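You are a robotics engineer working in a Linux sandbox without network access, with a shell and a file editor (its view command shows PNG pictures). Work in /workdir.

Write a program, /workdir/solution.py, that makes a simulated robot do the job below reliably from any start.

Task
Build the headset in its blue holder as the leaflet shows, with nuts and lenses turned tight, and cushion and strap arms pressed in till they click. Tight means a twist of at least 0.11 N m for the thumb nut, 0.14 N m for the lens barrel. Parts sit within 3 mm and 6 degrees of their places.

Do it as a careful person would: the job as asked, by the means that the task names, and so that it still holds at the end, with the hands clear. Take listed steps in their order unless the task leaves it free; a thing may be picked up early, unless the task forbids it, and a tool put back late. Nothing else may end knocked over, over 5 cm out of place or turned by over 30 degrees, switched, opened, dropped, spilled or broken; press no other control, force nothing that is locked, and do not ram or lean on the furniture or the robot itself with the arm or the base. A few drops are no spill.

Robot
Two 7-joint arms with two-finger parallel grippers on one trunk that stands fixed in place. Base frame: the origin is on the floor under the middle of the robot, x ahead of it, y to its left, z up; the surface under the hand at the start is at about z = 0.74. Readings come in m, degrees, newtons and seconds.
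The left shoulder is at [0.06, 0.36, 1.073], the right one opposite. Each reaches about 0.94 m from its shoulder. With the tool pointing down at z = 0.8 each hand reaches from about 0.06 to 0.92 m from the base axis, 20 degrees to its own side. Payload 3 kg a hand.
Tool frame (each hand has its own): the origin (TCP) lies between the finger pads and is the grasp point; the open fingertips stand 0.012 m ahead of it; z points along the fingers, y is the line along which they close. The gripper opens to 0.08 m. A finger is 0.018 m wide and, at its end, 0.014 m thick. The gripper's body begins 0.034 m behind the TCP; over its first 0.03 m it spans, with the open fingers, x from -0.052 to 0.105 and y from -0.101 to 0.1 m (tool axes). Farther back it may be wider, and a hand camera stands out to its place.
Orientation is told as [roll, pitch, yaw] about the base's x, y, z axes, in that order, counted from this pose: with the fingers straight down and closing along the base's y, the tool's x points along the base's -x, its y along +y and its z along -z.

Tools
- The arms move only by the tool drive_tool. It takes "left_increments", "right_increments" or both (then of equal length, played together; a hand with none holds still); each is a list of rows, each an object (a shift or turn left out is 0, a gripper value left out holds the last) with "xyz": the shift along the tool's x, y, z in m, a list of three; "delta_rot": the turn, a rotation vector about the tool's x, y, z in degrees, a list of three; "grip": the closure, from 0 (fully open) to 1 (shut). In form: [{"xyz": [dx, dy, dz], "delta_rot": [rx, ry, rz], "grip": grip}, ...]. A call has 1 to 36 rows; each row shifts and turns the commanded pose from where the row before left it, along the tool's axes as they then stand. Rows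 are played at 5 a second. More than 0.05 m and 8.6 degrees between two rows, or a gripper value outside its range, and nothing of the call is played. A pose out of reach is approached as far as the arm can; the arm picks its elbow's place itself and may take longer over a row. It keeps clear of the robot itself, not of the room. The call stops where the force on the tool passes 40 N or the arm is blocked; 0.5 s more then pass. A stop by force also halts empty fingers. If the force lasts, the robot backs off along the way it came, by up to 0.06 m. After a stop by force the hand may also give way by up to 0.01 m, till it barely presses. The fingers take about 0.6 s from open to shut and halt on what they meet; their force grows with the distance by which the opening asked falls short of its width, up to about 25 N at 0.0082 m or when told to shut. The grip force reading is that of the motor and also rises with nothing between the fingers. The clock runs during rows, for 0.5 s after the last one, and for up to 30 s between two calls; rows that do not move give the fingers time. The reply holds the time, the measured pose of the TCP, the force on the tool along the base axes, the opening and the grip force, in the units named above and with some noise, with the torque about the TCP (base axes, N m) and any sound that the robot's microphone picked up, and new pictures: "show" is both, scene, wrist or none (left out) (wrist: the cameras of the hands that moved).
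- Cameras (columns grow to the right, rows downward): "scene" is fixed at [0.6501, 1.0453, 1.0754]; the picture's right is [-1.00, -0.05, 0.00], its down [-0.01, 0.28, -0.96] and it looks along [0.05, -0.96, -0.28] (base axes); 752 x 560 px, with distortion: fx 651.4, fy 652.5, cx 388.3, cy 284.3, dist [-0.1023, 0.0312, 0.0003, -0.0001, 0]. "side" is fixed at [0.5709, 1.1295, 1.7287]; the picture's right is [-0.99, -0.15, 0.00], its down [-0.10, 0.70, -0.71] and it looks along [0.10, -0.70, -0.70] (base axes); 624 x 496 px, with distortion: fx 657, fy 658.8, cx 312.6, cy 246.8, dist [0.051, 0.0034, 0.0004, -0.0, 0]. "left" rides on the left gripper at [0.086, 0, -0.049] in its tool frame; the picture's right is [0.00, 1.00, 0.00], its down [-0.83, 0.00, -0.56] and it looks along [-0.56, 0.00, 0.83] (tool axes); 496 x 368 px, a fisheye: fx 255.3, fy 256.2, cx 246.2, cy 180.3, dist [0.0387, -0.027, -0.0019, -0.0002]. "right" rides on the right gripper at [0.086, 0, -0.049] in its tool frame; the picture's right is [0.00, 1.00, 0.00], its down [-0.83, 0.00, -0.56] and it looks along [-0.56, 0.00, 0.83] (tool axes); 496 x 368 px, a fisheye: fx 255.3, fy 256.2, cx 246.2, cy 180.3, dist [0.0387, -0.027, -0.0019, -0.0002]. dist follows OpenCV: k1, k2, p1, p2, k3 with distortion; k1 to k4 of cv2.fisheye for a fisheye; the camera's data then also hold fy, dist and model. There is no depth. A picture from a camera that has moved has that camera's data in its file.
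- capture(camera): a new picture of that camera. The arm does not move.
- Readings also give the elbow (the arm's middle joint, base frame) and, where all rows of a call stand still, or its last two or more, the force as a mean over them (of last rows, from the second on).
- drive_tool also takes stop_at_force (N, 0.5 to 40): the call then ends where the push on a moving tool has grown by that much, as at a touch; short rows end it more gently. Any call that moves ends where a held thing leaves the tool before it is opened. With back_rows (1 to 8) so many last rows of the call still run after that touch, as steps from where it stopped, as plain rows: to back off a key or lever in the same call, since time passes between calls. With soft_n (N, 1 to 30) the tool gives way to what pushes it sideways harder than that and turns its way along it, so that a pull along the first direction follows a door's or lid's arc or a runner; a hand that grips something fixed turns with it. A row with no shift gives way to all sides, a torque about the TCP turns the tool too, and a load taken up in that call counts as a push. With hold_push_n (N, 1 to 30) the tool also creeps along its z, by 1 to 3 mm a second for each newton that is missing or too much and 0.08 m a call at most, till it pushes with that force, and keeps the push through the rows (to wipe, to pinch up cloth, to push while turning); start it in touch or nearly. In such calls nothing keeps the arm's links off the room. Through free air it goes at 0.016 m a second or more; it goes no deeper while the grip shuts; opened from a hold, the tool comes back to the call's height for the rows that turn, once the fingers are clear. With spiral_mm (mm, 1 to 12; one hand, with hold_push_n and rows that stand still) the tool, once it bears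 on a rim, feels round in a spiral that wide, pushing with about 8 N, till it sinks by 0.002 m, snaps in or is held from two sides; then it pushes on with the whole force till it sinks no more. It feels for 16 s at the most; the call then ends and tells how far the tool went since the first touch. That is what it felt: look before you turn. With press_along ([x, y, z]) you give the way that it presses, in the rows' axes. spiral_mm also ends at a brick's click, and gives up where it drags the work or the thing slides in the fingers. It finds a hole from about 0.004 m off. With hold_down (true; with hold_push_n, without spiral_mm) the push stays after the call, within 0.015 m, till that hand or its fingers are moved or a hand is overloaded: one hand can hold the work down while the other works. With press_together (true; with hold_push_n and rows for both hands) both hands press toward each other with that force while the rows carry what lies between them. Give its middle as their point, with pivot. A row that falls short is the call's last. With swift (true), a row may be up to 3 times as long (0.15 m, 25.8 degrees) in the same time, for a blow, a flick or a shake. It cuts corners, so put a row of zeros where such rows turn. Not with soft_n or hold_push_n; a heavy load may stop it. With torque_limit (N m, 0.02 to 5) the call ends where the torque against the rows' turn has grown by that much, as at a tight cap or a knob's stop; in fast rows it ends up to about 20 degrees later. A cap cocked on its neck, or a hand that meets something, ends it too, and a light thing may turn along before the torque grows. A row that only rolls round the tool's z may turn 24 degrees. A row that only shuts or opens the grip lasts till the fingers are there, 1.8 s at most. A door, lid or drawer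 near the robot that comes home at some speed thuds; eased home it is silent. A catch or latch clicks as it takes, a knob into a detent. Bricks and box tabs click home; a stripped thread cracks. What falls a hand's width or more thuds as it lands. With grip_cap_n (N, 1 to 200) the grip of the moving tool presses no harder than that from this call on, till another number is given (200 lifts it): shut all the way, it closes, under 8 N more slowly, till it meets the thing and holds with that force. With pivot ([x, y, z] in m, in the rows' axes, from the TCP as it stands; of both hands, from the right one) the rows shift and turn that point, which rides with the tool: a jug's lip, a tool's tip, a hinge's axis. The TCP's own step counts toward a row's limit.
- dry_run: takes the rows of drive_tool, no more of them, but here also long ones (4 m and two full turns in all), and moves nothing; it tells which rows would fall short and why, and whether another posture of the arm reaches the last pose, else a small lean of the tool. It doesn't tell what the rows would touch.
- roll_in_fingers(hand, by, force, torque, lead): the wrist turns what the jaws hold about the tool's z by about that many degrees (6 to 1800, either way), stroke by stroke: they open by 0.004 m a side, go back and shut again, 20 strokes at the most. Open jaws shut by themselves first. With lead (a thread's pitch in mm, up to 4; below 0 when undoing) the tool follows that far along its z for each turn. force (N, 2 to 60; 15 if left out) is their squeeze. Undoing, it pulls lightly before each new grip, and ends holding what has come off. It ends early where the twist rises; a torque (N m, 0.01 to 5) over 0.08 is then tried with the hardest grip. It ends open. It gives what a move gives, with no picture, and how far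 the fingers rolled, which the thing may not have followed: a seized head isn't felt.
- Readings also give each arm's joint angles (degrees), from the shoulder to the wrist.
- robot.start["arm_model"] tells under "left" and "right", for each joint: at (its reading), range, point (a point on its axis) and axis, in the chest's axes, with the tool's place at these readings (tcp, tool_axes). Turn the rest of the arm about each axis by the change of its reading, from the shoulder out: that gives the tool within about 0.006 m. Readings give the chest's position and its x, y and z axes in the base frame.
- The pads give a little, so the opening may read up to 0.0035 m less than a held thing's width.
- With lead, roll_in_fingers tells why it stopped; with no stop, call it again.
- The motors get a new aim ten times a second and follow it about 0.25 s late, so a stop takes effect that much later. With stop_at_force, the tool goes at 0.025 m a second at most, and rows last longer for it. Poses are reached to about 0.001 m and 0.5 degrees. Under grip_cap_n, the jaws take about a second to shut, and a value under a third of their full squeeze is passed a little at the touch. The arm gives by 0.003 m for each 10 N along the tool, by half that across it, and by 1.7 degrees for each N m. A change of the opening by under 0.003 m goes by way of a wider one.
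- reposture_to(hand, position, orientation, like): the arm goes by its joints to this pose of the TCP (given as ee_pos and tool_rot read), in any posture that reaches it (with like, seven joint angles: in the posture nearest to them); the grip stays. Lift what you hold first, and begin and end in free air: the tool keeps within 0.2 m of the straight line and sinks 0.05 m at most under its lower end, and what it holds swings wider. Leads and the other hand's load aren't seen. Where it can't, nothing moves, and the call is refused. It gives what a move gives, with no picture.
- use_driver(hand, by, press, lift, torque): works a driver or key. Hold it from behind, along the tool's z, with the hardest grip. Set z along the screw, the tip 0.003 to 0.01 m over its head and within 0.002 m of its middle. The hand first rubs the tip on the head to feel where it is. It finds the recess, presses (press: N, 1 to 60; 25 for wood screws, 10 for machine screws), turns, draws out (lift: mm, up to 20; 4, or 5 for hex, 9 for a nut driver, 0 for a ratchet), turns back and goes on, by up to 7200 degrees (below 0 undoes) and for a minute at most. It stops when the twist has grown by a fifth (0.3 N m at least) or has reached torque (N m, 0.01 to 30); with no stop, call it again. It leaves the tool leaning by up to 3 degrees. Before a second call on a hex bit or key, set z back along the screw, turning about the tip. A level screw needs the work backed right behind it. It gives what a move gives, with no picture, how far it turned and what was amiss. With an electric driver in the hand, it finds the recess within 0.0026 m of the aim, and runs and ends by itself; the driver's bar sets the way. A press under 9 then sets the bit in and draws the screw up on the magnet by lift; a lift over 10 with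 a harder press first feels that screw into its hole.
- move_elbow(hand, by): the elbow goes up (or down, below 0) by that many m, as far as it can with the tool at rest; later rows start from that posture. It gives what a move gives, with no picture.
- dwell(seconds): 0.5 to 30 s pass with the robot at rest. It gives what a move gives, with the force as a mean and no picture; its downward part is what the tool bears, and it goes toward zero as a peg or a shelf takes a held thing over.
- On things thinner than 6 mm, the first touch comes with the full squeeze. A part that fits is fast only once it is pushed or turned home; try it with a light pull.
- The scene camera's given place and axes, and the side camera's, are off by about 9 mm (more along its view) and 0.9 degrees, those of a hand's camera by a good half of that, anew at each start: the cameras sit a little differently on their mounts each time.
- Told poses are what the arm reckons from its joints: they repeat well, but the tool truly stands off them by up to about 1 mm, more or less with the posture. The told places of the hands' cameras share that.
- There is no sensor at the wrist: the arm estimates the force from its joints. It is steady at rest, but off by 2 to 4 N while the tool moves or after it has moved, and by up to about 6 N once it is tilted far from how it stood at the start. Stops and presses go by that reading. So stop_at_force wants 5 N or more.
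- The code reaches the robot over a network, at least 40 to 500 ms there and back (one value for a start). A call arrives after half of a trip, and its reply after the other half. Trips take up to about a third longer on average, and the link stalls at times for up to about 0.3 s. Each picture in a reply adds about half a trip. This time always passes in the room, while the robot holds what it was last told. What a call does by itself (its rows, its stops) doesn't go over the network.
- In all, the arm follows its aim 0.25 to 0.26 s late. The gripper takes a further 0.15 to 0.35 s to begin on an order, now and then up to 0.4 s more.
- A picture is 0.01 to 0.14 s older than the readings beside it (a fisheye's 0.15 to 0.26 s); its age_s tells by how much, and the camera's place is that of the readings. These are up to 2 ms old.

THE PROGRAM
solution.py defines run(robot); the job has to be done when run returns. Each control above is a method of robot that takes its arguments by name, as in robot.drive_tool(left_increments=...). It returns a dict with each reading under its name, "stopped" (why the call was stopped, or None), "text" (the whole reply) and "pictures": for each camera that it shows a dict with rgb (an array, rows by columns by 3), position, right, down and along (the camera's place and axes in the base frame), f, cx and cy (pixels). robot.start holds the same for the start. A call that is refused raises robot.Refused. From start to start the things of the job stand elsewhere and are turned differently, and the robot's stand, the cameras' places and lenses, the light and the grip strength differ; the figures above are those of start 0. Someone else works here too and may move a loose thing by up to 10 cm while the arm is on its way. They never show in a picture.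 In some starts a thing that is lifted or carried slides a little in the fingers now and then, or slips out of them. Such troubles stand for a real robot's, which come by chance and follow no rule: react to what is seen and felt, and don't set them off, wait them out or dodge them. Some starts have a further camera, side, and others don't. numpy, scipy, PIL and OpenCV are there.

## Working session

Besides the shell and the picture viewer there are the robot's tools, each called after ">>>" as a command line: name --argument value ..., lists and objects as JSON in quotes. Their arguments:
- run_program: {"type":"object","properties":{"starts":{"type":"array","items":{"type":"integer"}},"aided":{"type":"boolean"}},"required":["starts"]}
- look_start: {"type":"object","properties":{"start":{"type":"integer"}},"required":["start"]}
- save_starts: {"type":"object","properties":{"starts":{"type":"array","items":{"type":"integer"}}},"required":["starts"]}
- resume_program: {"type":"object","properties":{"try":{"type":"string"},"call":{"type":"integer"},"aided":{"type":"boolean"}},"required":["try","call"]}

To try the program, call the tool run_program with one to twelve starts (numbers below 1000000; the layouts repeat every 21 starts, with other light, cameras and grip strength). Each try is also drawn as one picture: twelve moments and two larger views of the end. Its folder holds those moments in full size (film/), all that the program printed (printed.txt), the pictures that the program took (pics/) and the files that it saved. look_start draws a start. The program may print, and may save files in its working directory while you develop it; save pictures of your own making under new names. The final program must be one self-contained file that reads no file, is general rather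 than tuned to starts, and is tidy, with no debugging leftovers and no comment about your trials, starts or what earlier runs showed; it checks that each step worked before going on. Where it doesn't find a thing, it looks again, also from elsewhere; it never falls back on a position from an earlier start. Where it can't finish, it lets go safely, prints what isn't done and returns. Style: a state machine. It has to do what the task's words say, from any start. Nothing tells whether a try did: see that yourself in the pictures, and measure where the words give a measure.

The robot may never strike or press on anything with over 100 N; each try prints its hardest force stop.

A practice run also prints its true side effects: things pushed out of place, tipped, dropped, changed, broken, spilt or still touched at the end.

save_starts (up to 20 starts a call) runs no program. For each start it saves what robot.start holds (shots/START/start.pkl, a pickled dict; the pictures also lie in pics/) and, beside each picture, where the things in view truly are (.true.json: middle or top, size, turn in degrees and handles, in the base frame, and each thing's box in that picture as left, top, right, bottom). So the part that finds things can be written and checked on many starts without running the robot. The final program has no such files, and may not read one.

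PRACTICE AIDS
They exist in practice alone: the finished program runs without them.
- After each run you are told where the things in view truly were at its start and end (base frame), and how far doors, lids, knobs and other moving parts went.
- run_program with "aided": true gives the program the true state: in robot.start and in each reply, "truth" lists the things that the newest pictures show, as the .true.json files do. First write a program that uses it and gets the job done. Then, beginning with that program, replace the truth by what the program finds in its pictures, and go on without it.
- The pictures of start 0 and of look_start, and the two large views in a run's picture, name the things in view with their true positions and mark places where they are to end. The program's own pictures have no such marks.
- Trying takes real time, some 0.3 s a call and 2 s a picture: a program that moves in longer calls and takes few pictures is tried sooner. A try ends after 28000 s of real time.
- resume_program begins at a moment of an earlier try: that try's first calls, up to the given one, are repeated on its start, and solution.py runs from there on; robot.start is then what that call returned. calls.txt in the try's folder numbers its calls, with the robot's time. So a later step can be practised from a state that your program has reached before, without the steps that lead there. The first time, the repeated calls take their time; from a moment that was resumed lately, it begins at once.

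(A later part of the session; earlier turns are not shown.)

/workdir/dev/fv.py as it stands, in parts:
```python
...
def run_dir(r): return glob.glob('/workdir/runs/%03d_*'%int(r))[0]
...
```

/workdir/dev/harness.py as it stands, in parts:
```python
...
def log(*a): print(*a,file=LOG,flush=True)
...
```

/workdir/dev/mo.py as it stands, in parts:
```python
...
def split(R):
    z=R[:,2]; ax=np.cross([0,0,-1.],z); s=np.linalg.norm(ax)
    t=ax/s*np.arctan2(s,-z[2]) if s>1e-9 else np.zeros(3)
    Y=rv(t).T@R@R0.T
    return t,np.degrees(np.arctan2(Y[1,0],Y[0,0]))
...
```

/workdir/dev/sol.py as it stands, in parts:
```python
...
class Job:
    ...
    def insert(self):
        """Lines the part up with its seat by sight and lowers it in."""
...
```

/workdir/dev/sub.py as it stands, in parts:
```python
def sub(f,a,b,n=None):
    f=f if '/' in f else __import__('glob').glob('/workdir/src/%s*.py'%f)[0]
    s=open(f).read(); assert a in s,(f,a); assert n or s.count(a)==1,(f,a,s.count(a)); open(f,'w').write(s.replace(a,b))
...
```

```bash
cd /workdir; cat src/70_job.py
```

```text
# ---------------------------------------------------------------- the job

FOUND = 0.3
TOUCH = 8.0
TRIES = 8
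STAYED, SLID = (0.3, 0.3, 0.3, 0.3, 0.4, 0.3), (0.7, 0.3, 3.5, 0.5, 2.5, 0.5)
FACING_ROBOT = (-120, -60)
OUTLOOKS = {'left': [(640, 460), (840, 400), (600, 170)], 'right': [(630, -370), (850, -300), (590, -110)]}


class Stuck(Exception):
    """The job can't go on."""


class Part:
    """A part that isn't fitted yet, and where it was last seen."""

    def __init__(self, kind):
        self.kind, self.pose = kind, None


class Job:
    """The state machine: each state is a method that returns the next state."""

    def __init__(self, robot):
        readings = dict(robot.start)
        self.arms = [Arm(robot, hand, readings) for hand in ('left', 'right')]
        self.places = leaflet_places()
        self.loose = [Part(place.kind) for place in self.places]
        self.holder_shape, self.cover_shape = holder_shape(), cover_shape()
        self.leaflet_shape, self.stand_shape = leaflet_shape(), stand_shape()
        self.holder = self.stand = None
        self.views = [arm.view(readings['pictures'][arm.hand]) for arm in self.arms if arm.hand in readings['pictures']]
        self.place = self.part = self.plan = self.held = None
        self.tries = collections.Counter()

    # What is where.

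    def assembly(self, upto=None):
        """The holder with the parts fitted so far, or with those that come before a place."""
        places = self.places[:self.places.index(upto)] if upto else [p for p in self.places if p.filled]
        return [(self.holder_shape, self.holder)] + [(p.kind.shape, self.holder @ p.seat) for p in places]

    def things(self, without=None, upto=None):
        things = [(part.kind.shape, part.pose) for part in self.loose if part is not without and part.pose is not None]
        if self.stand is not None:
            things.append((self.stand_shape, self.stand))
        return things + (self.assembly(upto) if self.holder is not None else [])

    def note_parts(self, views, kinds):
        """Takes the best sightings in the views as the places of the loose parts of these kinds."""
        seen = []
        for kind in kinds:
            wanted, sure = sum(part.kind is kind for part in self.loose), []
            for view in views:
                if len(sure) < wanted:
                    found = sightings(view, kind.shape, BENCH_Z, count=wanted + 2)
                    seen += [(merit, kind, pose) for merit, pose in found if merit > FOUND]
                    for merit, pose in found:
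                        if merit > 0.5 and all(distance(pose, other) > 14 for other in sure):
                            sure.append(pose)
        for part in self.loose:
            if part.kind in kinds:
                part.pose = None
        for _, kind, pose in sorted(seen, key=lambda sight: -sight[0]):
            part = next((part for part in self.loose if part.kind is kind and part.pose is None), None)
            if part and room(apply(pose, [(0, 0, 3)]), np.zeros(1), self.things()) > 3:
                part.pose = levelled(pose, BENCH_Z)

    # Getting about.

    def travel(self, arm, goal, opening=None):
        """Goes up, across and down to a pose, no higher than need be."""
        start, things = arm.pose, self.things(self.part if self.held is not None else None)
        points, radii = gripper_balls(round(max(arm.width, opening or 0)))
        if self.held is not None:
            load = apply(self.held, solid_points(self.part.kind.shape))
            points, radii = np.r_[points, load], np.r_[radii, np.zeros(len(load))]
        floor = BENCH_Z + (14 if self.held is not None or distance(start, goal) < 60 else 65)

        def clear(pose):
            there = apply(pose, points)
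            return there[:, 2].min() > floor and room(there, radii, things) > 9

        for level in min(start[2, 3], goal[2, 3]) + np.arange(0, 260, 10):
            up, over = (raised(pose, max(0, level - pose[2, 3])) for pose in (start, goal))
            if clear(up) and clear(over) and all(map(clear, arm.arc(up, over, 14))):
                break
        rise = straight(start, up, 18) + [up] if distance(start, up) > 0 else []
        sink = [over] + straight(over, goal, 18) if distance(over, goal) > 0 else []
        grips = {len(rise): opening} if opening is not None and abs(opening - arm.width) > 3 else None
        if arm.follow(rise + arm.arc(up, over) + sink + [goal], grips) and distance(arm.pose, goal) > 8:
            raise Blocked()

    def make_way(self, arm):
        """Sends the other arm to rest."""
        for other in self.arms:
            if other is not arm and distance(other.pose, other.rest) > 20:
                self.travel(other, other.rest)

    def look_at(self, arm, target, yaw, gap, tilts=(15, 0, -15, 30, -30)):
        """A view of a point from a side and a distance that the arm can manage, or None."""
        for farther, tilt in itertools.product((0, 60, 120), tilts):
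            pose = arm.viewpoint(np.array(target, float), yaw, tilt, gap + farther)
            if strain(arm, pose, 0) < 1 and gripper_room(pose, WIDEST, self.things()) > 20:
                self.make_way(arm)
                self.travel(arm, pose, WIDEST)
                return arm.look()
        return None

    def overlook(self, arm, yaw):
        views = (self.look_at(arm, (*spot, BENCH_Z), yaw, 300) for spot in OUTLOOKS[arm.hand])
        return [view for view in views if view]

    # The states.

    def find_holder(self):
        views = self.views
        for arm in self.arms + [None]:
            seen = [sight for view in views for sight in
                    sightings(view, self.holder_shape, BENCH_Z, count=1, sigma=(4, 4, 4, 0.5, 0.5, 3))]
            merit, pose = max(seen, key=lambda sight: sight.merit, default=(0, None))
            if merit > FOUND:
                self.holder = levelled(pose, BENCH_Z)
                return self.survey
            views = self.overlook(arm, 0) if arm else []
        raise Stuck('the holder was not found')

    def survey(self):
        """Learns how each camera sits from views of the holder, and finds the parts and the leaflet."""
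        wide, close = [], []
        for arm in self.arms[::-1]:
            outlooks = self.overlook(arm, 0)
            views = [self.look_at(arm, self.holder[:3, 3], arm.side * yaw, 220) for yaw in (0, 50, -60, -120, -185)]
            views = [view for view in views if view]
            holder = calibrate(arm, views, self.holder_shape, self.holder)
            if holder is None:
                raise Stuck(f'the {arm.hand} camera does not show the holder well enough')
            self.holder = holder
            for view in outlooks:
                view.remount(arm.mount)
            wide, close = wide + outlooks, close + views
        self.views = []
        self.note_parts(wide + close, {part.kind: None for part in self.loose})
        return self.find_leaflet

    def find_leaflet(self):
        behind = self.holder @ placed(0, 190)
        low, high = behind[:2, 3] - [100, 250], behind[:2, 3] + [120, 250]
        for arm, yaw in itertools.product(self.arms, (0, 180)):
            view = self.look_at(arm, behind[:3, 3] + [0, 0, 50], yaw, 380, (-10, -25) if yaw == 0 else (50, 40))
            for merit, pose in sightings(view, self.leaflet_shape, BENCH_Z, low, high, 2, yaws=FACING_ROBOT)[:1] if view else ():
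                if merit > FOUND:
                    self.stand = pose @ LEAN
                    return self.choose
        self.stand = behind @ LEAN
        return self.choose

    def choose(self):
        """Settles which part moves next, and how."""
        self.place = next((place for place in self.places if not place.filled), None)
        if self.place is None:
            return None
        self.tries[self.place.name] += 1
        if self.tries[self.place.name] > 3 * TRIES:
            raise Stuck(f'the {self.place.name} would not go in')
        for part in self.loose:
            if self.plan_ahead(part):
                return self.approach
        kind, seat = self.place.kind, self.holder @ self.place.seat
        parts = [part for part in self.loose if part.kind is kind and part.pose is not None]
        if not parts:
            return self.search
        plans = [(plan_move(self.arms, kind, part.pose, seat, self.things(part)), part) for part in parts]
        plans = [(plan, part) for plan, part in plans if plan]
        if plans:
            self.plan, self.part = min(plans, key=lambda option: option[0].cost + 2 * (not option[0].final))
            return self.approach
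        raise Stuck(f'no hand can take the {kind.name}')

    def plan_ahead(self, part):
        """Plans to move a part away now if the growing headset would keep the hands from it."""
        if part.pose is None or part.kind is self.place.kind or distance(part.pose, self.holder) > 230:
            return False
        place = [place for place in self.places if place.kind is part.kind][-1]
        if within_grasp(self.arms, part.kind, part.pose, self.assembly(place)):
            return False
        things = self.things(part)
        holds = pick_holds(self.arms, part.kind, part.pose, things)
        self.part = part
        self.plan = staged_plan(self.arms, holds, part.kind, part.pose, self.holder @ place.seat, things,
                                self.things(part, place))
        return self.plan is not None

    def search(self):
        """Looks over the whole bench for the parts that the next place needs."""
        for yaw, arm in itertools.product((0, 180), self.arms):
            self.note_parts(self.overlook(arm, yaw), [self.place.kind])
            if any(part.kind is self.place.kind and part.pose is not None for part in self.loose):
                return self.choose
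        raise Stuck(f'the {self.place.kind.name} was not found')

    def approach(self):
        """Brings the open hand over the part and looks whether it still lies there."""
        arm, part = self.plan.arm, self.part
        self.make_way(arm)
        self.travel(arm, raised(part.pose @ self.plan.grasp.pose, LOOK_HEIGHT), self.plan.opening)
        view, shape, was = arm.look(), part.kind.shape, part.pose
        fit = align(view, [(shape, was)], was, lying(shape, 1.5), self.things(part))
        pose = fit.change @ was
        if fit.support < 0.5 and fit.support * view.colour_match(shape, pose) < FOUND:
            part.pose = None
            view = self.look_at(arm, was[:3, 3], arm.twist(arm.pose)[0], 260) or view
            for merit, pose in sightings(view, shape, BENCH_Z, was[:2, 3] - 130, was[:2, 3] + 130):
                if merit > FOUND and room(apply(pose, [(0, 0, 3)]), np.zeros(1), self.things()) > 3:
                    part.pose = pose
                    break
            return self.choose
        part.pose = levelled(pose, BENCH_Z)
        return self.pick if distance(was, pose) < 5 else self.choose

    def pick(self):
        """Takes the part and measures how it sits in the fingers."""
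        arm, part, grasp = self.plan.arm, self.part, self.plan.grasp
        tool = part.pose @ grasp.pose
        arm.move(raised(tool, 22))
        stopped = arm.move(tool, 4, stop_at_force=TOUCH)
        if not stopped:
            arm.set_opening(0)
            merit, pose = sighting(arm.look(), part.kind.shape, part.pose, (0.8, 0.8, 0.15, 0.1, 0.1, 2) if grasp.firm else (8, 8, 0.15, 0.1, 0.1, 15), self.things(part))
            if -(4 if grasp.firm else 20) < arm.width - grasp.width < 2 and arm.width > 1 and merit > 0.1:
                self.held, arm.load_width = inverse(arm.pose) @ pose, arm.width
                return self.carry if self.plan.final else self.set_down
            arm.set_opening(self.plan.opening)
        arm.move(raised(arm.pose, LOOK_HEIGHT))
        return self.choose

    def let_go(self):
        arm = self.plan.arm
        self.part.pose = arm.pose @ self.held
        self.held = None
        arm.set_opening(max(arm.width, self.plan.grasp.width) + RELEASE_GAP)

    def set_down(self):
        """Lays the part on the free spot."""
        arm = self.plan.arm
        tool = self.plan.goal @ inverse(self.held)
        self.travel(arm, raised(tool, 16))
        arm.move(raised(tool, -0.5), 3, stop_at_force=TOUCH)
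        self.let_go()
        arm.move(raised(arm.pose, LOOK_HEIGHT))
        return self.choose

    def carry(self):
        arm = self.plan.arm
        self.travel(arm, raised(self.plan.goal @ inverse(self.held), self.part.kind.hover + 8))
        return self.insert

    def sight_assembly(self, view, others):
        """Corrects the headset's pose, which has some play in the holder, by its outermost parts."""
        housing = next(index for index, place in enumerate(self.places) if place.name == 'visor housing')
        things = [(self.cover_shape, self.holder)] + self.assembly()[1:]
        things = things[housing + 1:] or things
        fit = align(view, things, self.holder, (1.2, 1.2, 0.5, 0.08, 0.08, 0.5), others)
        if fit.support > 0.3:
            holder = levelled(fit.change @ self.holder, BENCH_Z)
            self.plan = self.plan._replace(goal=holder @ inverse(self.holder) @ self.plan.goal)
            self.holder = holder

    def sight_load(self, view):
        """Corrects how the part sits in the fingers, where it may have slid."""
        shape, pose = self.part.kind.shape, view.tool @ self.held
        across = unit(np.cross(view.tool[:3, 1], UP))
        about = frame(np.stack([across, view.tool[:3, 1], np.cross(across, view.tool[:3, 1])], 1), view.tool[:3, 3])
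        stayed, slid = (align(view, [(shape, pose)], about, sigma, self.assembly()) for sigma in (STAYED, SLID))
        fit = slid if slid.support > stayed.support + 0.06 else stayed
        self.held = inverse(view.tool) @ fit.change @ pose
        return fit.support

    def short_of_seat(self):
        return (self.plan.arm.pose @ self.held)[2, 3] - self.plan.goal[2, 3]

    def lower(self):
        """Lowers the part until it bears; where it catches, eases it in with small circles."""
        arm = self.plan.arm
        tool = self.plan.goal @ inverse(self.held)
        arm.move(raised(tool, -2), 2, stop_at_force=TOUCH)
        if self.short_of_seat() > self.part.kind.proud + 1.8:
            pressed = raised(tool, self.short_of_seat() - 2.5)
            ring = [shifted(pressed, [radius * math.cos(angle), radius * math.sin(angle), 0])
                    for radius, angle in zip(np.linspace(0.4, 1.5, 18), np.arange(18) * np.pi / 3)]
            arm.follow(ring + [pressed], stop_at_force=3 * TOUCH)
            arm.move(raised(tool, self.short_of_seat() + 0.5))
            arm.move(raised(tool, -2), 2, stop_at_force=TOUCH)

    def insert(self):
        """Lines the part up with its seat by sight and lowers it in."""
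        arm, kind = self.plan.arm, self.part.kind
        view = arm.look()
        self.sight_load(view)
        self.sight_assembly(view, [(kind.shape, view.tool @ self.held)])
        arm.move(raised(self.plan.goal @ inverse(self.held), kind.hover))
        arm.clicked = False
        self.lower()
        view = arm.look()
        self.sight_load(view)
        self.sight_assembly(view, [(kind.shape, view.tool @ self.held)])
        if self.short_of_seat() > kind.proud + 2.2:
            self.tries[self.place.name] += 1
            if self.tries[self.place.name] > TRIES:
                raise Stuck('jam')
            arm.move(raised(self.plan.goal @ inverse(self.held), kind.hover + 4), 6)
            return self.insert
        if kind.proud:
            return self.screw if kind.thread else self.click
        self.let_go()
        return self.inspect

    def height_on_thread(self, expected):
        """How far the part is seen to stand over its seat."""
        goal = self.plan.goal
        fit = align(self.plan.arm.look(), [(self.part.kind.shape, raised(goal, expected))], goal,
                    (0.5, 0.5, 1.5, 0.05, 0.05, 0.01), self.assembly())
        return expected + apply(fit.change, goal[:3, 3])[2] - goal[2, 3]

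    def stroke_range(self):
        """The pose where a stroke begins on the seated part, and the stroke's angle."""
        tool = raised(self.plan.goal @ self.plan.grasp.pose, 1.0)
        back, forth = free_roll(self.plan.arm, tool, self.plan.grasp.width, self.assembly())
        return tool @ placed(yaw=back), forth - back

    def screw(self):
        """Starts the part on its thread."""
        arm, thread = self.plan.arm, self.part.kind.thread
        start, angle = self.stroke_range()
        ahead = angle - arm.twist(start)[0] + arm.twist(arm.pose)[0]
        arm.move(raised(arm.pose, -0.5))
        arm.drive(rolls(min(ahead, 0.7 * thread.angle)))
        return self.run_down if thread.angle > 2 * angle else self.tighten

    def run_down(self):
        """Runs the part down a long thread with light strokes of the wrist, and ends with a firm one."""
        arm, kind = self.plan.arm, self.part.kind
        loose, light = self.plan.grasp.width + RELEASE_GAP, self.plan.grasp.width - 2
        start, angle = self.stroke_range()
        advance, height = kind.proud * angle / kind.thread.angle, kind.proud
        for _ in range(4):
            count, was = max(2, round(height / advance)), height
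            for _ in range(count):
                height = max(0, height - advance)
                arm.stroke(raised(start, max(0, height - 1)), loose, angle, light)
            height = self.height_on_thread(height)
            if height < 0.4 or height > was - count * advance / 3:
                break
        arm.stroke(start, loose, angle, 0)
        return self.tighten

    def tighten(self):
        """Turns the part on until the wrist feels the twist that it needs."""
        arm, thread = self.plan.arm, self.part.kind.thread
        start, angle = self.stroke_range()
        self.held = None
        for _ in range(8):
            arm.stroke(start @ placed(yaw=max(0, angle - 75) / 2), self.plan.grasp.width + RELEASE_GAP)
            reply = arm.call('roll_in_fingers', hand=arm.hand, by=55, force=25, torque=thread.torque)
            if 'rose to the torque' in reply['text']:
                return self.inspect
        raise Stuck('tighten')

    def click(self):
        """Presses the part in until it clicks."""
        arm = self.plan.arm
        if not arm.clicked:
            resting = arm.aim
            arm.move(raised(resting, -8), 2)
            arm.move(resting, 4)
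        self.let_go()
        return self.inspect if arm.clicked else self.press

    def press(self):
        """Presses on the part from above with the fingertips."""
        arm = self.plan.arm
        arm.move(raised(arm.pose, 40))
        self.part.pose = self.plan.goal
        ways = [(strain(arm, self.holder @ way.pose, 25) + way.cost + (arm is not self.plan.arm), arm, way)
                for arm in self.arms for way in self.place.presses]
        _, arm, way = min(ways, key=lambda option: option[0])
        tool = self.holder @ way.pose
        self.plan = self.plan._replace(arm=arm)
        self.make_way(arm)
        self.travel(arm, raised(tool, 20), way.width)
        arm.set_opening(way.width)
        arm.move(raised(tool, -14), 2, stop_at_force=25)
        if not arm.clicked:
            raise Stuck('no click')
        return self.inspect

    def recover(self):
        """Looks for a part that has slipped out of the fingers."""
        arm, part = self.plan.arm, self.part
        was, self.held, part.pose = arm.pose @ self.held, None, None
        arm.move(raised(arm.pose, 30))
        view = self.look_at(arm, [*was[:2, 3], BENCH_Z], arm.twist(arm.pose)[0], 220) or arm.look()
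        for merit, pose in sightings(view, part.kind.shape, BENCH_Z, was[:2, 3] - 130, was[:2, 3] + 130):
            if merit > FOUND and room(apply(pose, [(0, 0, 3)]), np.zeros(1), self.things()) > 3:
                part.pose = levelled(pose, BENCH_Z)
                return self.choose
        raise Stuck('lost')

    def inspect(self):
        """Looks whether the part sits in its place."""
        arm, shape = self.plan.arm, self.part.kind.shape
        arm.move(raised(arm.pose, 40))
        view = arm.look()
        self.sight_assembly(view, [(shape, self.plan.goal)])
        for sigma in (0.5, 0.5, 0.5, 0.3, 0.3, 0.5), (1.5, 1.5, 2.5, 2, 2, 2):
            fit = align(view, [(shape, self.plan.goal)], self.plan.goal, sigma, self.assembly())
        self.place.filled = True
        self.loose.remove(self.part)
        return self.choose

    def finish(self):
        for arm in self.arms:
            self.travel(arm, arm.rest)


def run(robot):
    job = Job(robot)
    state = job.find_holder
    try:
        while state:
            state = state()
    except Stuck as why:
        print('Stopped:', why)
    job.finish()
```

```bash
cd /workdir; ls dev; cat dev/harness.py dev/try.sh dev/lg.sh dev/build.sh solution.py
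```

```text
__pycache__
build.sh
ck.py
col.pkl
common.py
dimfit.py
dv.py
fv.py
harness.py
layouts.pkl
lg.sh
meas.py
mo.py
montage.py
p1.py
p2.py
p3.py
p4.py
p5.py
plantest.py
show.py
siftcal.py
sol.py
sub.py
t1.py
t10.py
t11.py
t12.py
t13.py
t14.py
t15.py
t16.py
t17.py
t18.py
t19.py
t2.py
t20.py
t21.py
t22.py
t23.py
t24.py
t3.py
t4.py
t5.py
t6.py
t7.py
t8.py
t9.py
try.sh
"""dev wrapper: logs calls and fits, checkpoints the job at each state, resumes"""
import sys,os,pickle,json,time,io,traceback,glob
sys.path.insert(0,'/workdir/dev')
import numpy as np, sol
from sol import *
np.set_printoptions(suppress=True,linewidth=220,precision=2)
LOG=open('log.txt','w'); FITS=[]; REPLIES=[]
def log(*a): print(*a,file=LOG,flush=True)
def f(x,n=1): return '['+' '.join(('%.*f'%(n,v)) for v in np.ravel(x))+']'
def short(t):
    for a,b in (('stopped in row','STOP'),(' (left hand)',''),(' (right hand)',''),(': the force on the tool changed by as much as was asked',' force'),("; the commanded pose now lies on the row's line, as far along as the tool got",''),('; the commanded pose is now the measured one',' cmd=meas')): t=t.replace(a,b)
    return t
class Wrap:
    def __init__(s,robot,n): s.r=robot; s.start=robot.start; s.n=n; s.job=None; s.cmd={}
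    def __getattr__(s,name):
        def call(**k):
            s.n+=1
            try: r=getattr(s.r,name)(**k)
            except Exception as e: log('#%d'%s.n,name,'REFUSED',e); raise
            for p in r.get('pictures',{}).values(): p['n']=s.n
            h=k.get('hand') or k.get('camera') or ('left' if 'left_increments' in k else 'right')
            o=' '.join('%s=%s'%(a.replace('stop_at_force','saf'),b) for a,b in k.items() if 'increments' not in a and a not in('hand','camera','press_along'))
            extra=[l for l in r['text'].split('\n') if l.strip() and not l.startswith(('left_','right_','chest ','t:')) and 'allow a turn' not in l and 'pics/' not in l]
            if h+'_ee_pos' in r:
                ax=Rotation.from_euler('xyz',r[h+'_tool_rot'],degrees=True).as_matrix()@DOWN; T=frame(ax,np.array(r[h+'_ee_pos'])*1e3); j=s.job; rel=''
                if j is not None and j.held is not None and j.plan is not None: rel='pg'+f(np.r_[(inverse(j.holder)@T@j.held)[:3,3]-(inverse(j.holder)@j.plan.goal)[:3,3],turn_of(inverse(j.holder)@T@j.held@inverse(j.plan.goal)@j.holder)],2)
                log('  #%d %.0fs'%(s.n,r['t']),h[0].upper(),name if name!='drive_tool' else '%dr'%len(k[h+'_increments']),o or '',f(T[:3,3]),rel or f(r[h+'_tool_rot']),'w%.1f'%(r[h+'_width']*1e3),'F',f(r[h+'_ft_force']),'Tz %.2f'%r[h+'_torque'][2],'q7 %.0f'%r[h+'_joint angles'][6],short(' | '.join(extra))[:400])
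            if name=='capture' and 'truth' in r and s.job.plan is not None:
                j=s.job; T=r['truth']; T=T['things'] if isinstance(T,dict) else T; w=j.part.kind.name.split()[-1]; near=j.plan.arm.pose[:2,3]
                hit=sorted([t for t in T if t['name'].endswith(w)],key=lambda t:np.hypot(*(np.array(t['centre'][:2])*1e3-near)))[:1]
                for t in hit: log('      TRUE',t['name'],t['centre'],'yaw',t['yaw'],'tilt',t['tilt'],t['foot_top_z'])
            elif h+'_ee_pos' not in r and name!='capture': log('  #%d'%s.n,name,' | '.join(extra)[:400])
            return r
        return call
def names(job):
    d={id(p.kind.shape):p.kind.name for p in job.places}; d.update({id(job.holder_shape):'holder',id(job.cover_shape):'cover',id(job.stand_shape):'stand',id(job.leaflet_shape):'leaflet'}); return d
def shapes(job):
    d={p.kind.name:p.kind.shape for p in job.places}; d.update(holder=job.holder_shape,stand=job.stand_shape,leaflet=job.leaflet_shape); return d
def save(job,state,n):
    class P(pickle.Pickler):
        def persistent_id(s,o):
            if isinstance(o,Kind): return ('kind',o.name)
            if isinstance(o,Place): return ('place',o.name)
            if isinstance(o,Arm): return ('arm',o.hand)
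    os.makedirs('ck',exist_ok=True)
    d={k:v for k,v in vars(job).items() if k not in('arms','places','views') and not isinstance(v,Shape)}
    P(open('ck/%d.pkl'%n,'wb')).dump((d,[p.filled for p in job.places],[a.mount for a in job.arms],state))
def load(job,path):
    class U(pickle.Unpickler):
        def persistent_load(s,i): return {'kind':{p.kind.name:p.kind for p in job.places},'place':{p.name:p for p in job.places},'arm':{a.hand:a for a in job.arms}}[i[0]][i[1]]
    d,fl,ms,state=U(open(path,'rb')).load(); vars(job).update(d)
    for p,x in zip(job.places,fl): p.filled=x is not None and x is not False
    for a,m in zip(job.arms,ms): a.mount=m
    return state
def main(robot,resume=None,until=None,patch=None):
    n=resume[1] if resume else 0
    w=Wrap(robot,n); w.start=dict(w.start); w.start.setdefault('pictures',{})
    if resume and 'left_ee_pos' not in w.start: w.start=dict(w.dwell(seconds=.5))
    job=Job(w); w.job=job; N=names(job); state='find_holder'
    if resume: state=load(job,'/workdir/runs/%s/ck/%d.pkl'%resume); log('resumed',resume,state)
    raw=sol.align
    def al(view,things,about,sigma,*a,**k):
        r=raw(view,things,about,sigma,*a,**k); st=[x.name for x in traceback.extract_stack()]
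        if 'sightings' not in st and 'calibrate' not in st:
            log('     fit p%s'%view.picture.get('n'),N.get(id(things[0][0])),'sup %.2f n%d'%(r.support,r.count),f(six_of(inverse(about)@r.change@about),2))
            FITS.append((view.picture.get('n'),view.tool,view.mount,view.width,[(N.get(id(s)),r.change@p) for s,p in things],[(N.get(id(s)),p) for s,p in (a[0] if a else k.get('others',()))]))
        return r
    sol.align=al
    if patch: patch(job,log)
    t0=time.time()
    try:
        while state:
            save(job,state,w.n); P=job.plan
            log('%s @%d'%(state.upper(),w.n),*([job.place.name,'<-',job.part.kind.name,P.arm.hand,'tilt',P.grasp.tilt,'final' if P.final else 'stage','cost %.1f'%P.cost,'open',P.opening,f(six_of(job.part.pose)[[0,1,5]])] if state=='approach' else []))
            if until and until(job,state): break
            was=state
            try: state=getattr(job,state)()
            except Dropped: log('DROPPED'); state=job.recover
            state=state and state.__name__
            if was=='survey':
                log('  mounts',[f(six_of(inverse(MOUNT)@a.mount),2) for a in job.arms],'holder',f(six_of(job.holder),2)); log('  parts',[(p.kind.name.split()[-1],None if p.pose is None else f(np.r_[p.pose[:2,3],yaw_of(p.pose)],0)) for p in job.loose])
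            if was=='find_leaflet': log('  leaflet',f(six_of(job.stand@inverse(LEAN))))
        else: job.finish()
    except Stuck as e: log('STUCK',e); print('STUCK',e)
    except Exception: log(traceback.format_exc()); print(traceback.format_exc()[-1500:])
    finally: pickle.dump(FITS,open('fits.pkl','wb'))
    print('done',[p.name for p in job.places if p.filled][-1:],'calls',w.n,'real %.0f'%(time.time()-t0))
#!/bin/bash
# try.sh 'resume' 'until expr' [patch module]
cd /workdir; dev/build.sh
cat > solution.py <<P
import sys; sys.path.insert(0,'/workdir/dev')
import harness
${3:+import $3}
def run(robot): harness.main(robot,resume=${1:-None},until=lambda job,state:${2:-False},patch=${3:+$3.patch or }None)
P
#!/bin/bash
# lg.sh RUN[_startN] [from-pattern] [width]
r=${1%%_*}; s=${1#$r}
grep -v "^CHOOSE\|^CARRY\|^PICK" /workdir/runs/$(printf %03d $((10#$r)))${s:-_*}/log.txt | sed -n "/${2:-.}/,\$p" | cut -c1-${3:-170}
#!/bin/bash
cd /workdir; python3 - <<'P'
import glob
parts=[open(f).read().strip('\n') for f in sorted(glob.glob('src/*.py'))]
open('/workdir/dev/sol.py','w').write('\n\n\n'.join(parts)+'\n')
P
import sys; sys.path.insert(0,'/workdir/dev')
import harness

def run(robot): harness.main(robot,resume=None,until=lambda job,state:False,patch=None)
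```

```bash
cd /workdir; cat dev/fv.py dev/ck.py dev/sub.py dev/plantest.py; ls runs | tail -20; ls runs/026_start7 | head
```

```text
"""fv.py RUN cols n[,n..] : overlays of the logged fits for capture call numbers"""
import sys; sys.path.insert(0,'/workdir/dev')
from dv import *
import re
NAMES=dict(KIND,**{'fan':'fan','battery':'battery','holder':'holder','cover':'cover'})
def run_dir(r): return glob.glob('/workdir/runs/%03d_*'%int(r))[0]
def pic_files(r):
    d=run_dir(r); fs=sorted(glob.glob(d+'/pics/*t.png'),key=lambda f:int(f.split('/')[-1].split('_')[0]))
    caps=[int(l.split()[0]) for l in open(d+'/calls.txt') if 'capture' in l]
    return dict(zip(caps[::-1],fs[::-1]))
def fits(r): return pickle.load(open(run_dir(r)+'/fits.pkl','rb'))
def th(l): return [(SH[NAMES[n]],p) for n,p in l if n in NAMES]
def getview(r,n):
    for m,tool,mount,width,things,others in fits(r):
        if m==n: return View(common.loadpic(pic_files(r)[n]),tool,mount,width)
if __name__=='__main__':
    r=sys.argv[1]; cols=int(sys.argv[2]); pf=pic_files(r); F=fits(r); ims=[]
    W=1500//cols
    for a in sys.argv[3:]:
        raw=a.endswith('r'); n=int(a.rstrip('r'))
        if raw:
            im=cv2.imread(pf[n]); im=cv2.resize(im,None,fx=W/496,fy=W/496,interpolation=cv2.INTER_CUBIC); cv2.putText(im,a,(3,14),0,.5,(0,0,255),1); ims.append(im); continue
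        for m,tool,mount,width,things,others in F:
            if m==n:
                im=overlay(View(common.loadpic(pf[n]),tool,mount,width),th(things),th(others),size=(W,W*3//4)); cv2.putText(im,'%d %s'%(n,things[0][0]),(3,14),0,.5,(0,255,255),1); ims.append(im)
    montage(ims,cols,'/workdir/v/a.png')
import sys,os; sys.path.insert(0,'/workdir/dev')
os.chdir('/tmp')
import harness, glob, common
from sol import *
def job_at(r,n=None):
    d=glob.glob('/workdir/runs/%03d_*'%int(r))[0]
    if n is None: n=max(int(f.split('/')[-1][:-4]) for f in glob.glob(d+'/ck/*.pkl'))
    class R: start=dict(common.start(0),pictures={})
    job=Job(R); st=harness.load(job,d+'/ck/%d.pkl'%n); return job,st
def sub(f,a,b,n=None):
    f=f if '/' in f else __import__('glob').glob('/workdir/src/%s*.py'%f)[0]
    s=open(f).read(); assert a in s,(f,a); assert n or s.count(a)==1,(f,a,s.count(a)); open(f,'w').write(s.replace(a,b))
def cut(f,a,b,new):
    f=f if '/' in f else __import__('glob').glob('/workdir/src/%s*.py'%f)[0]
    s=open(f).read(); i=s.index(a); j=s.index(b,i) if b else len(s); open(f,'w').write(s[:i]+new+s[j:])
from dv import *
import time,sys
LAY=pickle.load(open('/workdir/dev/layouts.pkl','rb')); ST=stand_shape()
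NAME={'board':'main board','battery':'battery','fan':'fan','carrier':'screen carrier','housing':'visor housing','camera':'camera module','screen':'eye screen','nut':'thumb nut','lens':'lens barrel','strap':'strap arm','cushion':'face cushion'}
places=leaflet_places(); KS={p.kind.name:p.kind for p in places}
rd={'chest position':[0,0,1.073]}; arms=[Arm(None,h,rd) for h in ('left','right')]
for s in map(int,sys.argv[1:]):
    t0=time.time(); H=placed(761,round(LAY[s][0][1,3]/50)*50,740,-90); loose=[[KS[NAME[k]],p] for k,p in truth(s)]
    fixed=[(SH['holder'],H),(ST,placed(955,H[1,3],740,-90)@LEAN)]; out=[]
    for l in loose:
        n=max(i for i,p in enumerate(places) if p.kind is l[0]); oth=[(k.shape,p) for k,p in loose if p is not l[1]]; A=[(p.kind.shape,H@p.pose()) for p in places[:n]]
        if A and not within_grasp(arms,l[0],l[1],fixed+A) and gripper_room(l[1]@frame(DOWN,[0,0,20]),100,fixed+A)<1e9 and np.linalg.norm(l[1][:2,3]-H[:2,3])<230:
            hs=pick_holds(arms,l[0],l[1],fixed+oth); P=staged_plan(arms,hs,l[0],l[1],H@places[n].pose(),fixed+oth,fixed+oth+A)
            out.append('[%s %s]'%(l[0].name.split()[-1][:3],'%s%d/%.0f'%(P.arm.hand[0].upper(),P.grasp.tilt,P.cost) if P else 'NONE'))
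            if P: l[1]=P.goal
    for pl in places:
        seat=H@pl.pose(); txt=''
        for it in range(3):
            C=[(plan_move(arms,pl.kind,l[1],seat,fixed+[(k.shape,p) for k,p in loose if p is not l[1]]),i) for i,l in enumerate(loose) if l[0] is pl.kind]
            if not any(c[0] for c in C): txt+='NONE'; i=C[0][1]; break
            P,i=min((c for c in C if c[0]),key=lambda c:c[0].cost+(0 if c[0].final else 3))
            txt+='%s%d/%.0f'%(P.arm.hand[0].upper(),P.grasp.tilt,P.cost)
            if P.final: break
            txt+='>'; loose[i][1]=P.goal
        loose.pop(i); fixed.append((pl.kind.shape,seat)); out.append(pl.kind.name.split()[-1][:3]+':'+txt)
    print(s,'y%d'%H[1,3],' '.join(out),'%.0fs'%(time.time()-t0),flush=True)
009_start16
010_start5
011_start5
012_start5
013_start5
014_start5
015_start5
016_start5
017_start5
018_start5
019_start5
020_start5
021_start5
022_start5
023_start5
024_start5
025_start5
026_start1
026_start16
026_start7
calls.txt
ck
film
film.png
fits.pkl
log.txt
pics
printed.txt
solution.py
```

```bash
cd /workdir; python3 - <<'P'
import sys; sys.path.insert(0,'dev')
from sub import *
sub('/workdir/dev/fv.py',"def run_dir(r): return glob.glob('/workdir/runs/%03d_*'%int(r))[0]","def run_dir(r):\n    a=str(r).split('_'); return glob.glob('/workdir/runs/%03d_%s'%(int(a[0]),'start'+a[1].replace('start','') if len(a)>1 else '*'))[0]")
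sub('/workdir/dev/ck.py',"    d=glob.glob('/workdir/runs/%03d_*'%int(r))[0]","    a=str(r).split('_'); d=glob.glob('/workdir/runs/%03d_%s'%(int(a[0]),'start'+a[1].replace('start','') if len(a)>1 else '*'))[0]")
P
cat > dev/lg.sh <<'E'
#!/bin/bash
# lg.sh RUN[_N] [from-pattern] [width]
r=${1%%_*}; s=${1#$r}; s=${s#_}; s=${s#start}
grep -v "^CHOOSE\|^CARRY\|^PICK" /workdir/runs/$(printf %03d $((10#$r)))_start${s:-*}/log.txt | sed -n "/${2:-.}/,\$p" | cut -c1-${3:-170}
E
cat dev/dv.py dev/common.py; dev/lg.sh 26_7 "APPROACH @211" | head -50; dev/lg.sh 26_7 "APPROACH @413" | head -50
```

```text
import sys; sys.path.insert(0,'/workdir/dev')
import common, pickle, glob, json
from montage import montage
from sol import *
np.set_printoptions(suppress=True,linewidth=200,precision=2)
NOM=frame(np.stack([[0,1,0],unit(np.array([-.8267,0,-.5626])),unit(np.array([-.5626,0,.8267]))],1),[86,0,-49])
def told(c):
    u,_,vt=np.linalg.svd(np.stack([c['right'],c['down'],c['along']],1)); return frame(u@vt,np.array(c['position'])*1e3)
def mkview(c,mount=None,width=80): return View(c,told(c)@inverse(NOM),NOM if mount is None else mount,width)
def views(run,ns):
    cal=pickle.load(open(f'/workdir/runs/{run}/cal.pkl','rb')); o=[]
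    for n in ns:
        f=glob.glob(f'/workdir/runs/{run}/pics/{n:03d}_*t.png')[0]; x=cal['left' if 'left' in f else 'right']
        o.append(mkview(common.loadpic(f),NOM@motion(np.r_[x[:3]*1e3,np.degrees(x[3:])]))); o[-1].name=f[-13:-4]
    return o
def overlay(v,things,others=(),sc=3,crop=True,gamma=.8,size=None):
    e=v.edges(things,others); px=v.project(e[:,:3]) if len(e) else np.zeros((0,2))
    im=cv2.resize((255*(v.rgb[:,:,::-1]/255.)**gamma).astype(np.uint8),None,fx=sc,fy=sc,interpolation=cv2.INTER_CUBIC)
    if len(e):
        a,c,s=v.profiles(e,4); o,s=nearest_peaks(c,s)
        for p,oo,ss in zip(px,o,s):
            q=np.round(((p+.5)*sc-.5)*4).astype(int); cv2.circle(im,tuple(q.tolist()),4,(0,255,0) if abs(oo)<.8 and ss>.4 else (0,0,255),-1,cv2.LINE_AA,2)
        if crop:
            lo=np.maximum((px.min(0)-14)*sc,0).astype(int); hi=((px.max(0)+14)*sc).astype(int); im=im[lo[1]:hi[1],lo[0]:hi[0]]
    if size:
        k=min(size[0]/im.shape[1],size[1]/im.shape[0]); im=cv2.resize(im,None,fx=k,fy=k,interpolation=cv2.INTER_AREA)
    return im
SH={n:globals()[n+'_shape']() for n in 'cover holder camera board battery fan carrier screen housing nut lens cushion strap'.split()}
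KIND={'main board':'board','flat battery':'battery','cooling fan':'fan','screen carrier':'carrier','visor housing':'housing','camera module':'camera','eye screen':'screen','thumb nut':'nut','lens barrel':'lens','strap arm':'strap','face cushion':'cushion'}
def truth(s): return [(KIND[t['name']],placed(t['centre'][0]*1e3,t['centre'][1]*1e3,740,t['yaw'])) for t in common.things(s)]
import json,pickle,glob,cv2
import numpy as np
def things(s):
    seen={}
    for f in sorted(glob.glob(f'/workdir/shots/{s}/pics/*.true.json')):
        for t in json.load(open(f))['things']: seen[(t['name'],tuple(t['centre']))]=t
    return list(seen.values())
def start(s): return pickle.load(open(f'/workdir/shots/{s}/start.pkl','rb'))
def loadpic(f):
    c=json.load(open(f[:-4]+'.json')); c={k:(np.array(v) if isinstance(v,list) else v) for k,v in c.items()}
    c['rgb']=cv2.imread(f)[:,:,::-1].copy(); return c
def project(c,P):
    P=np.asarray(P,float); R=np.stack([c['right'],c['down'],c['along']]); q=(P-c['position'])@R.T
    d=c['dist']
    if c['model']=='fisheye':
        r=np.hypot(q[...,0],q[...,1]); th=np.arctan2(r,q[...,2]); t2=th*th
        s=th*(1+t2*(d[0]+t2*(d[1]+t2*(d[2]+t2*d[3]))))/np.maximum(r,1e-12)
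        x,y=q[...,0]*s,q[...,1]*s
    else:
        x,y=q[...,0]/q[...,2],q[...,1]/q[...,2]; r2=x*x+y*y; k=1+r2*(d[0]+r2*d[1]); x,y=x*k,y*k
    return np.stack([c['f']*x+c['cx'],c['fy']*y+c['cy']],-1)
def ortho(c,x0,x1,y0,y1,z,res):
    xs=np.arange(x1,x0,-res); ys=np.arange(y1,y0,-res)
    X,Y=np.meshgrid(xs,ys,indexing='ij'); uv=project(c,np.stack([X,Y,np.full_like(X,z)],-1)).astype(np.float32)
    return cv2.remap(c['rgb'],uv[...,0],uv[...,1],cv2.INTER_CUBIC),X,Y
from scipy.spatial.transform import Rotation as Rot
def rays(c,uv):
    x=(uv[...,0]-c['cx'])/c['f']; y=(uv[...,1]-c['cy'])/c['fy']; td=np.hypot(x,y); th=td.copy(); d=c['dist']
    for _ in range(8):
        t2=th*th; th=td/(1+t2*(d[0]+t2*(d[1]+t2*(d[2]+t2*d[3]))))
    s=np.sin(th)/np.maximum(td,1e-12)
    return np.stack([x*s,y*s,np.cos(th)],-1)
def corrected(c,x):
    R=np.stack([c['right'],c['down'],c['along']],1); u,_,vt=np.linalg.svd(R); R=u@vt
    R2=R@Rot.from_rotvec(x[3:6]).as_matrix()
    return dict(c,position=c['position']+R@x[:3],right=R2[:,0],down=R2[:,1],along=R2[:,2])
def Rc(c): return np.stack([c['right'],c['down'],c['along']],1)
APPROACH @211 left thumb nut <- thumb nut left tilt 0 final cost 0.0 open 30 [529.8 -120.0 59.8]
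  #212 542s R 24r  [400.6 -469.9 1010.0] [0.2 -0.1 0.1] w21.1 F [0.6 -0.4 -0.4] Tz 0.12 q7 -30 
  #213 550s L 34r  [529.8 -119.9 808.0] [-0.2 0.3 150.0] w29.7 F [0.1 0.0 -0.7] Tz 0.01 q7 -150 
      TRUE thumb nut [0.529, -0.118, 0.748] yaw -157.0 tilt 0 [0.74, 0.757]
     fit p214 thumb nut sup 0.70 n71 [1.24 0.48 -0.02 -0.00 0.00 0.00]
  #215 552s L 3r  [530.6 -118.2 785.9] [0.2 0.1 149.9] w29.7 F [-0.8 0.2 -1.2] Tz 0.22 q7 -150 
  #216 555s L 7r saf=8.0 [530.5 -118.9 763.8] [0.2 0.1 149.9] w29.7 F [0.5 -1.4 -0.8] Tz 0.17 q7 -149 
  #217 557s L 2r  [530.9 -118.4 763.7] [0.2 0.2 149.9] w14.6 F [0.3 -1.4 -1.5] Tz 0.18 q7 -149 
      TRUE thumb nut [0.529, -0.118, 0.749] yaw -157.0 tilt 0 [0.74, 0.757]
     fit p218 thumb nut sup 0.22 n22 [-0.22 -0.39 -0.02 0.00 -0.00 -0.00]
  #219 559s L 2r  [530.9 -118.4 763.8] [0.2 0.2 149.9] w29.5 F [0.4 -1.6 -1.4] Tz 0.14 q7 -149 
  #220 561s L 5r  [531.5 -118.4 811.0] [0.2 0.2 150.0] w29.5 F [0.5 -0.9 -0.7] Tz -0.07 q7 -150 
APPROACH @220 left thumb nut <- thumb nut left tilt 0 final cost 0.0 open 30 [530.0 -118.6 59.8]
  #221 566s L 3r  [530.7 -119.1 808.3] [0.2 0.2 149.9] w29.5 F [-0.1 -1.3 -0.6] Tz -0.09 q7 -150 
      TRUE thumb nut [0.529, -0.118, 0.748] yaw -157.0 tilt 0 [0.74, 0.757]
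     fit p222 thumb nut sup 0.68 n72 [0.37 0.22 -0.02 -0.00 0.00 0.00]
  #223 568s L 3r  [530.3 -118.2 785.5] [0.2 0.2 150.0] w29.5 F [0.2 0.8 -1.1] Tz 0.10 q7 -149 
  #224 570s L 7r saf=8.0 [530.7 -118.5 763.3] [0.2 0.2 149.9] w29.5 F [-0.5 -1.3 -1.2] Tz 0.10 q7 -149 
  #225 572s L 2r  [530.8 -118.4 763.3] [0.2 0.2 149.9] w14.6 F [-0.5 -1.2 -1.4] Tz 0.09 q7 -149 
      TRUE thumb nut [0.529, -0.118, 0.749] yaw -156.0 tilt 0 [0.74, 0.757]
     fit p226 thumb nut sup 0.20 n21 [0.53 -0.56 -0.03 0.00 0.00 -0.00]
  #227 574s L 2r  [530.8 -118.5 763.4] [0.2 0.2 149.9] w29.5 F [-0.5 -1.2 -1.3] Tz 0.06 q7 -149 
  #228 576s L 5r  [531.5 -118.6 809.9] [0.2 0.2 149.9] w29.5 F [1.2 -1.3 0.5] Tz 0.13 q7 -150 
APPROACH @228 left thumb nut <- thumb nut left tilt 0 final cost 0.0 open 30 [530.0 -118.2 59.8]
  #229 581s L 3r  [530.5 -118.1 808.0] [0.2 0.2 149.9] w29.5 F [1.1 -1.6 0.6] Tz 0.01 q7 -150 
      TRUE thumb nut [0.529, -0.118, 0.748] yaw -156.0 tilt 0 [0.74, 0.757]
     fit p230 thumb nut sup 0.69 n72 [-0.21 0.21 -0.02 -0.00 -0.00 -0.00]
  #231 583s L 3r  [530.2 -118.4 784.9] [0.2 0.2 149.9] w29.5 F [0.6 -0.1 -2.1] Tz 0.05 q7 -149 
  #232 586s L 7r saf=8.0 [530.4 -118.3 762.3] [0.2 0.2 149.9] w29.5 F [0.4 -1.1 -1.1] Tz 0.04 q7 -149 
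  #233 588s L 2r  [530.4 -118.4 762.6] [0.2 0.2 149.9] w14.6 F [0.0 -1.1 -0.8] Tz 0.08 q7 -149 
      TRUE thumb nut [0.529, -0.118, 0.749] yaw -155.0 tilt 1 [0.74, 0.757]
     fit p234 thumb nut sup 0.14 n23 [0.57 -0.51 -0.03 0.00 0.00 0.00]
  #235 590s L 2r  [530.4 -118.4 762.6] [0.2 0.2 149.9] w29.5 F [0.4 -1.1 -1.1] Tz 0.12 q7 -149 
  #236 592s L 5r  [530.4 -118.4 808.2] [0.2 0.2 149.9] w29.5 F [0.4 0.1 -1.4] Tz -0.11 q7 -150 
APPROACH @236 left thumb nut <- thumb nut left tilt 0 final cost 0.0 open 30 [529.7 -118.3 59.8]
  #237 596s L 3r  [530.5 -118.3 807.2] [0.2 0.2 149.9] w29.5 F [0.3 0.0 -1.2] Tz -0.09 q7 -150 
      TRUE thumb nut [0.529, -0.118, 0.748] yaw -155.0 tilt 0 [0.74, 0.757]
     fit p238 thumb nut sup 0.70 n72 [0.40 -0.07 -0.03 -0.00 -0.00 -0.00]
  #239 599s L 3r  [529.9 -117.8 783.4] [-0.1 -0.2 149.6] w29.5 F [-0.1 -1.3 -1.2] Tz 0.14 q7 -150 
  #240 601s L 7r saf=8.0 [529.6 -117.8 760.7] [-0.1 -0.2 149.6] w29.5 F [0.7 -0.5 -0.7] Tz -0.03 q7 -149 
  #241 603s L 2r  [529.8 -117.7 760.9] [-0.1 -0.2 149.6] w14.7 F [0.3 -0.6 -0.5] Tz -0.03 q7 -149 
      TRUE thumb nut [0.529, -0.118, 0.748] yaw -155.0 tilt 0 [0.74, 0.757]
     fit p242 thumb nut sup 0.12 n19 [-0.04 0.07 0.00 -0.00 -0.00 0.00]
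  #243 605s L 2r  [529.7 -117.7 760.9] [-0.1 -0.2 149.6] w29.7 F [0.2 -0.6 -0.4] Tz -0.01 q7 -149 
  #244 607s L 4r  [529.4 -117.9 805.5] [-0.1 -0.2 149.6] w29.7 F [-0.8 -0.7 -1.5] Tz 0.03 q7 -150 
APPROACH @244 left thumb nut <- thumb nut left tilt 0 final cost 0.0 open 30 [529.9 -118.0 59.8]
  #245 612s L 3r  [529.3 -117.9 806.4] [-0.1 -0.2 149.6] w29.7 F [-0.4 -0.8 -1.7] Tz 0.05 q7 -150 
      TRUE thumb nut [0.529, -0.118, 0.748] yaw -155.0 tilt 0 [0.74, 0.757]
     fit p246 thumb nut sup 0.70 n71 [-0.18 0.04 -0.03 -0.00 0.00 0.00]
  #247 614s L 3r  [529.7 -118.0 783.4] [-0.1 0.2 150.0] w29.7 F [0.3 -0.9 -0.4] Tz 0.11 q7 -149 
APPROACH @413 left lens barrel <- lens barrel left tilt 0 final cost 0.0 open 63 [531.5 -201.4 0.4]
  #414 1156s R 15r  [401.8 -471.2 1011.0] [0.1 0.1 0.1] w53.8 F [0.0 -0.8 -0.6] Tz 0.10 q7 -11 
  #415 1162s L 25r  [531.7 -201.3 807.5] [0.1 0.1 0.1] w63.4 F [0.2 -0.5 -0.2] Tz 0.14 q7 56 
      TRUE lens barrel [0.533, -0.201, 0.751] yaw -134.0 tilt 0 [0.74, 0.762]
     fit p416 lens barrel sup 0.47 n132 [0.70 0.65 -0.14 0.00 0.02 0.00]
  #417 1166s L 8r  [516.1 -201.3 915.8] [0.0 15.0 0.0] w79.9 F [-0.6 0.9 -1.1] Tz 0.16 q7 50 
      TRUE lens barrel [0.533, -0.201, 0.751] yaw -134.0 tilt 0 [0.74, 0.762]
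SEARCH @418
  #419 1172s L 22r  [609.8 461.2 954.3] [0.0 15.0 0.0] w79.9 F [-1.4 0.8 -1.3] Tz 0.22 q7 -8 
      TRUE lens barrel [0.884, -0.035, 0.751] yaw 168.0 tilt 0 [0.74, 0.761]
  #421 1176s L 8r  [756.2 401.1 939.5] [-0.1 0.0 0.1] w79.9 F [-0.8 -0.3 -0.7] Tz 0.09 q7 -3 
      TRUE lens barrel [0.884, -0.035, 0.751] yaw 168.0 tilt 0 [0.74, 0.761]
  #423 1180s L 12r  [570.4 170.7 953.8] [0.0 15.0 0.1] w79.9 F [-1.3 0.4 -1.1] Tz -0.02 q7 18 
      TRUE lens barrel [0.533, -0.201, 0.751] yaw -134.0 tilt 0 [0.74, 0.762]
  #425 1184s L 13r  [399.7 470.1 1009.7] [0.1 0.1 -0.1] w79.9 F [-0.6 -0.5 -1.2] Tz 0.03 q7 -14 
  #426 1187s R 10r  [603.3 -370.7 953.9] [0.1 15.2 0.2] w79.7 F [0.3 0.1 0.7] Tz 0.18 q7 -3 
      TRUE lens barrel [0.533, -0.201, 0.751] yaw -134.0 tilt 0 [0.74, 0.762]
  #428 1191s R 8r  [768.3 -300.1 939.1] [0.0 0.0 0.1] w79.7 F [0.9 -0.4 0.4] Tz 0.01 q7 3 
      TRUE lens barrel [0.533, -0.201, 0.751] yaw -134.0 tilt 0 [0.74, 0.762]
  #430 1195s R 11r  [562.2 -110.5 953.7] [-0.3 15.1 -0.1] w79.7 F [1.4 -1.4 0.7] Tz 0.11 q7 22 
      TRUE lens barrel [0.533, -0.201, 0.751] yaw -134.0 tilt 0 [0.74, 0.762]
APPROACH @431 left lens barrel <- lens barrel left tilt 0 final cost 0.0 open 63 [532.2 -201.8 -0.0]
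  #432 1201s R 15r  [400.8 -471.6 1009.9] [0.0 0.1 0.0] w79.7 F [0.6 0.2 1.4] Tz -0.01 q7 -8 
  #433 1207s L 25r  [531.6 -202.3 808.8] [0.2 0.1 -0.1] w63.0 F [0.2 -1.3 -0.4] Tz 0.17 q7 58 
      TRUE lens barrel [0.533, -0.201, 0.751] yaw -134.0 tilt 0 [0.74, 0.762]
     fit p434 lens barrel sup 0.47 n132 [0.27 0.90 -0.00 -0.00 0.00 0.00]
  #435 1211s L 8r  [516.5 -201.6 916.4] [-0.1 15.1 -0.2] w79.9 F [-1.3 -0.2 -2.0] Tz 0.29 q7 52 
      TRUE lens barrel [0.533, -0.201, 0.751] yaw -134.0 tilt 0 [0.74, 0.762]
APPROACH @436 left lens barrel <- lens barrel left tilt 0 final cost 0.0 open 63 [532.9 -201.4 -0.0]
  #437 1216s L 8r  [532.8 -201.0 808.2] [-0.1 0.2 -0.1] w63.0 F [-0.6 -0.4 -0.8] Tz -0.08 q7 58 
      TRUE lens barrel [0.533, -0.201, 0.751] yaw -134.0 tilt 0 [0.74, 0.762]
     fit p438 lens barrel sup 0.45 n132 [-0.36 0.63 -0.04 0.00 0.00 0.00]
  #439 1219s L 8r  [517.8 -201.4 915.9] [0.0 14.7 -0.2] w79.9 F [-0.7 0.7 -1.4] Tz 0.14 q7 52 
      TRUE lens barrel [0.533, -0.201, 0.751] yaw -134.0 tilt 0 [0.74, 0.762]
STUCK no hand can take the lens barrel
```

```bash
cd /workdir; python3 dev/fv.py 26_7 3 214r 218r 218 416r 416 418r
```

```text
(no output)
```

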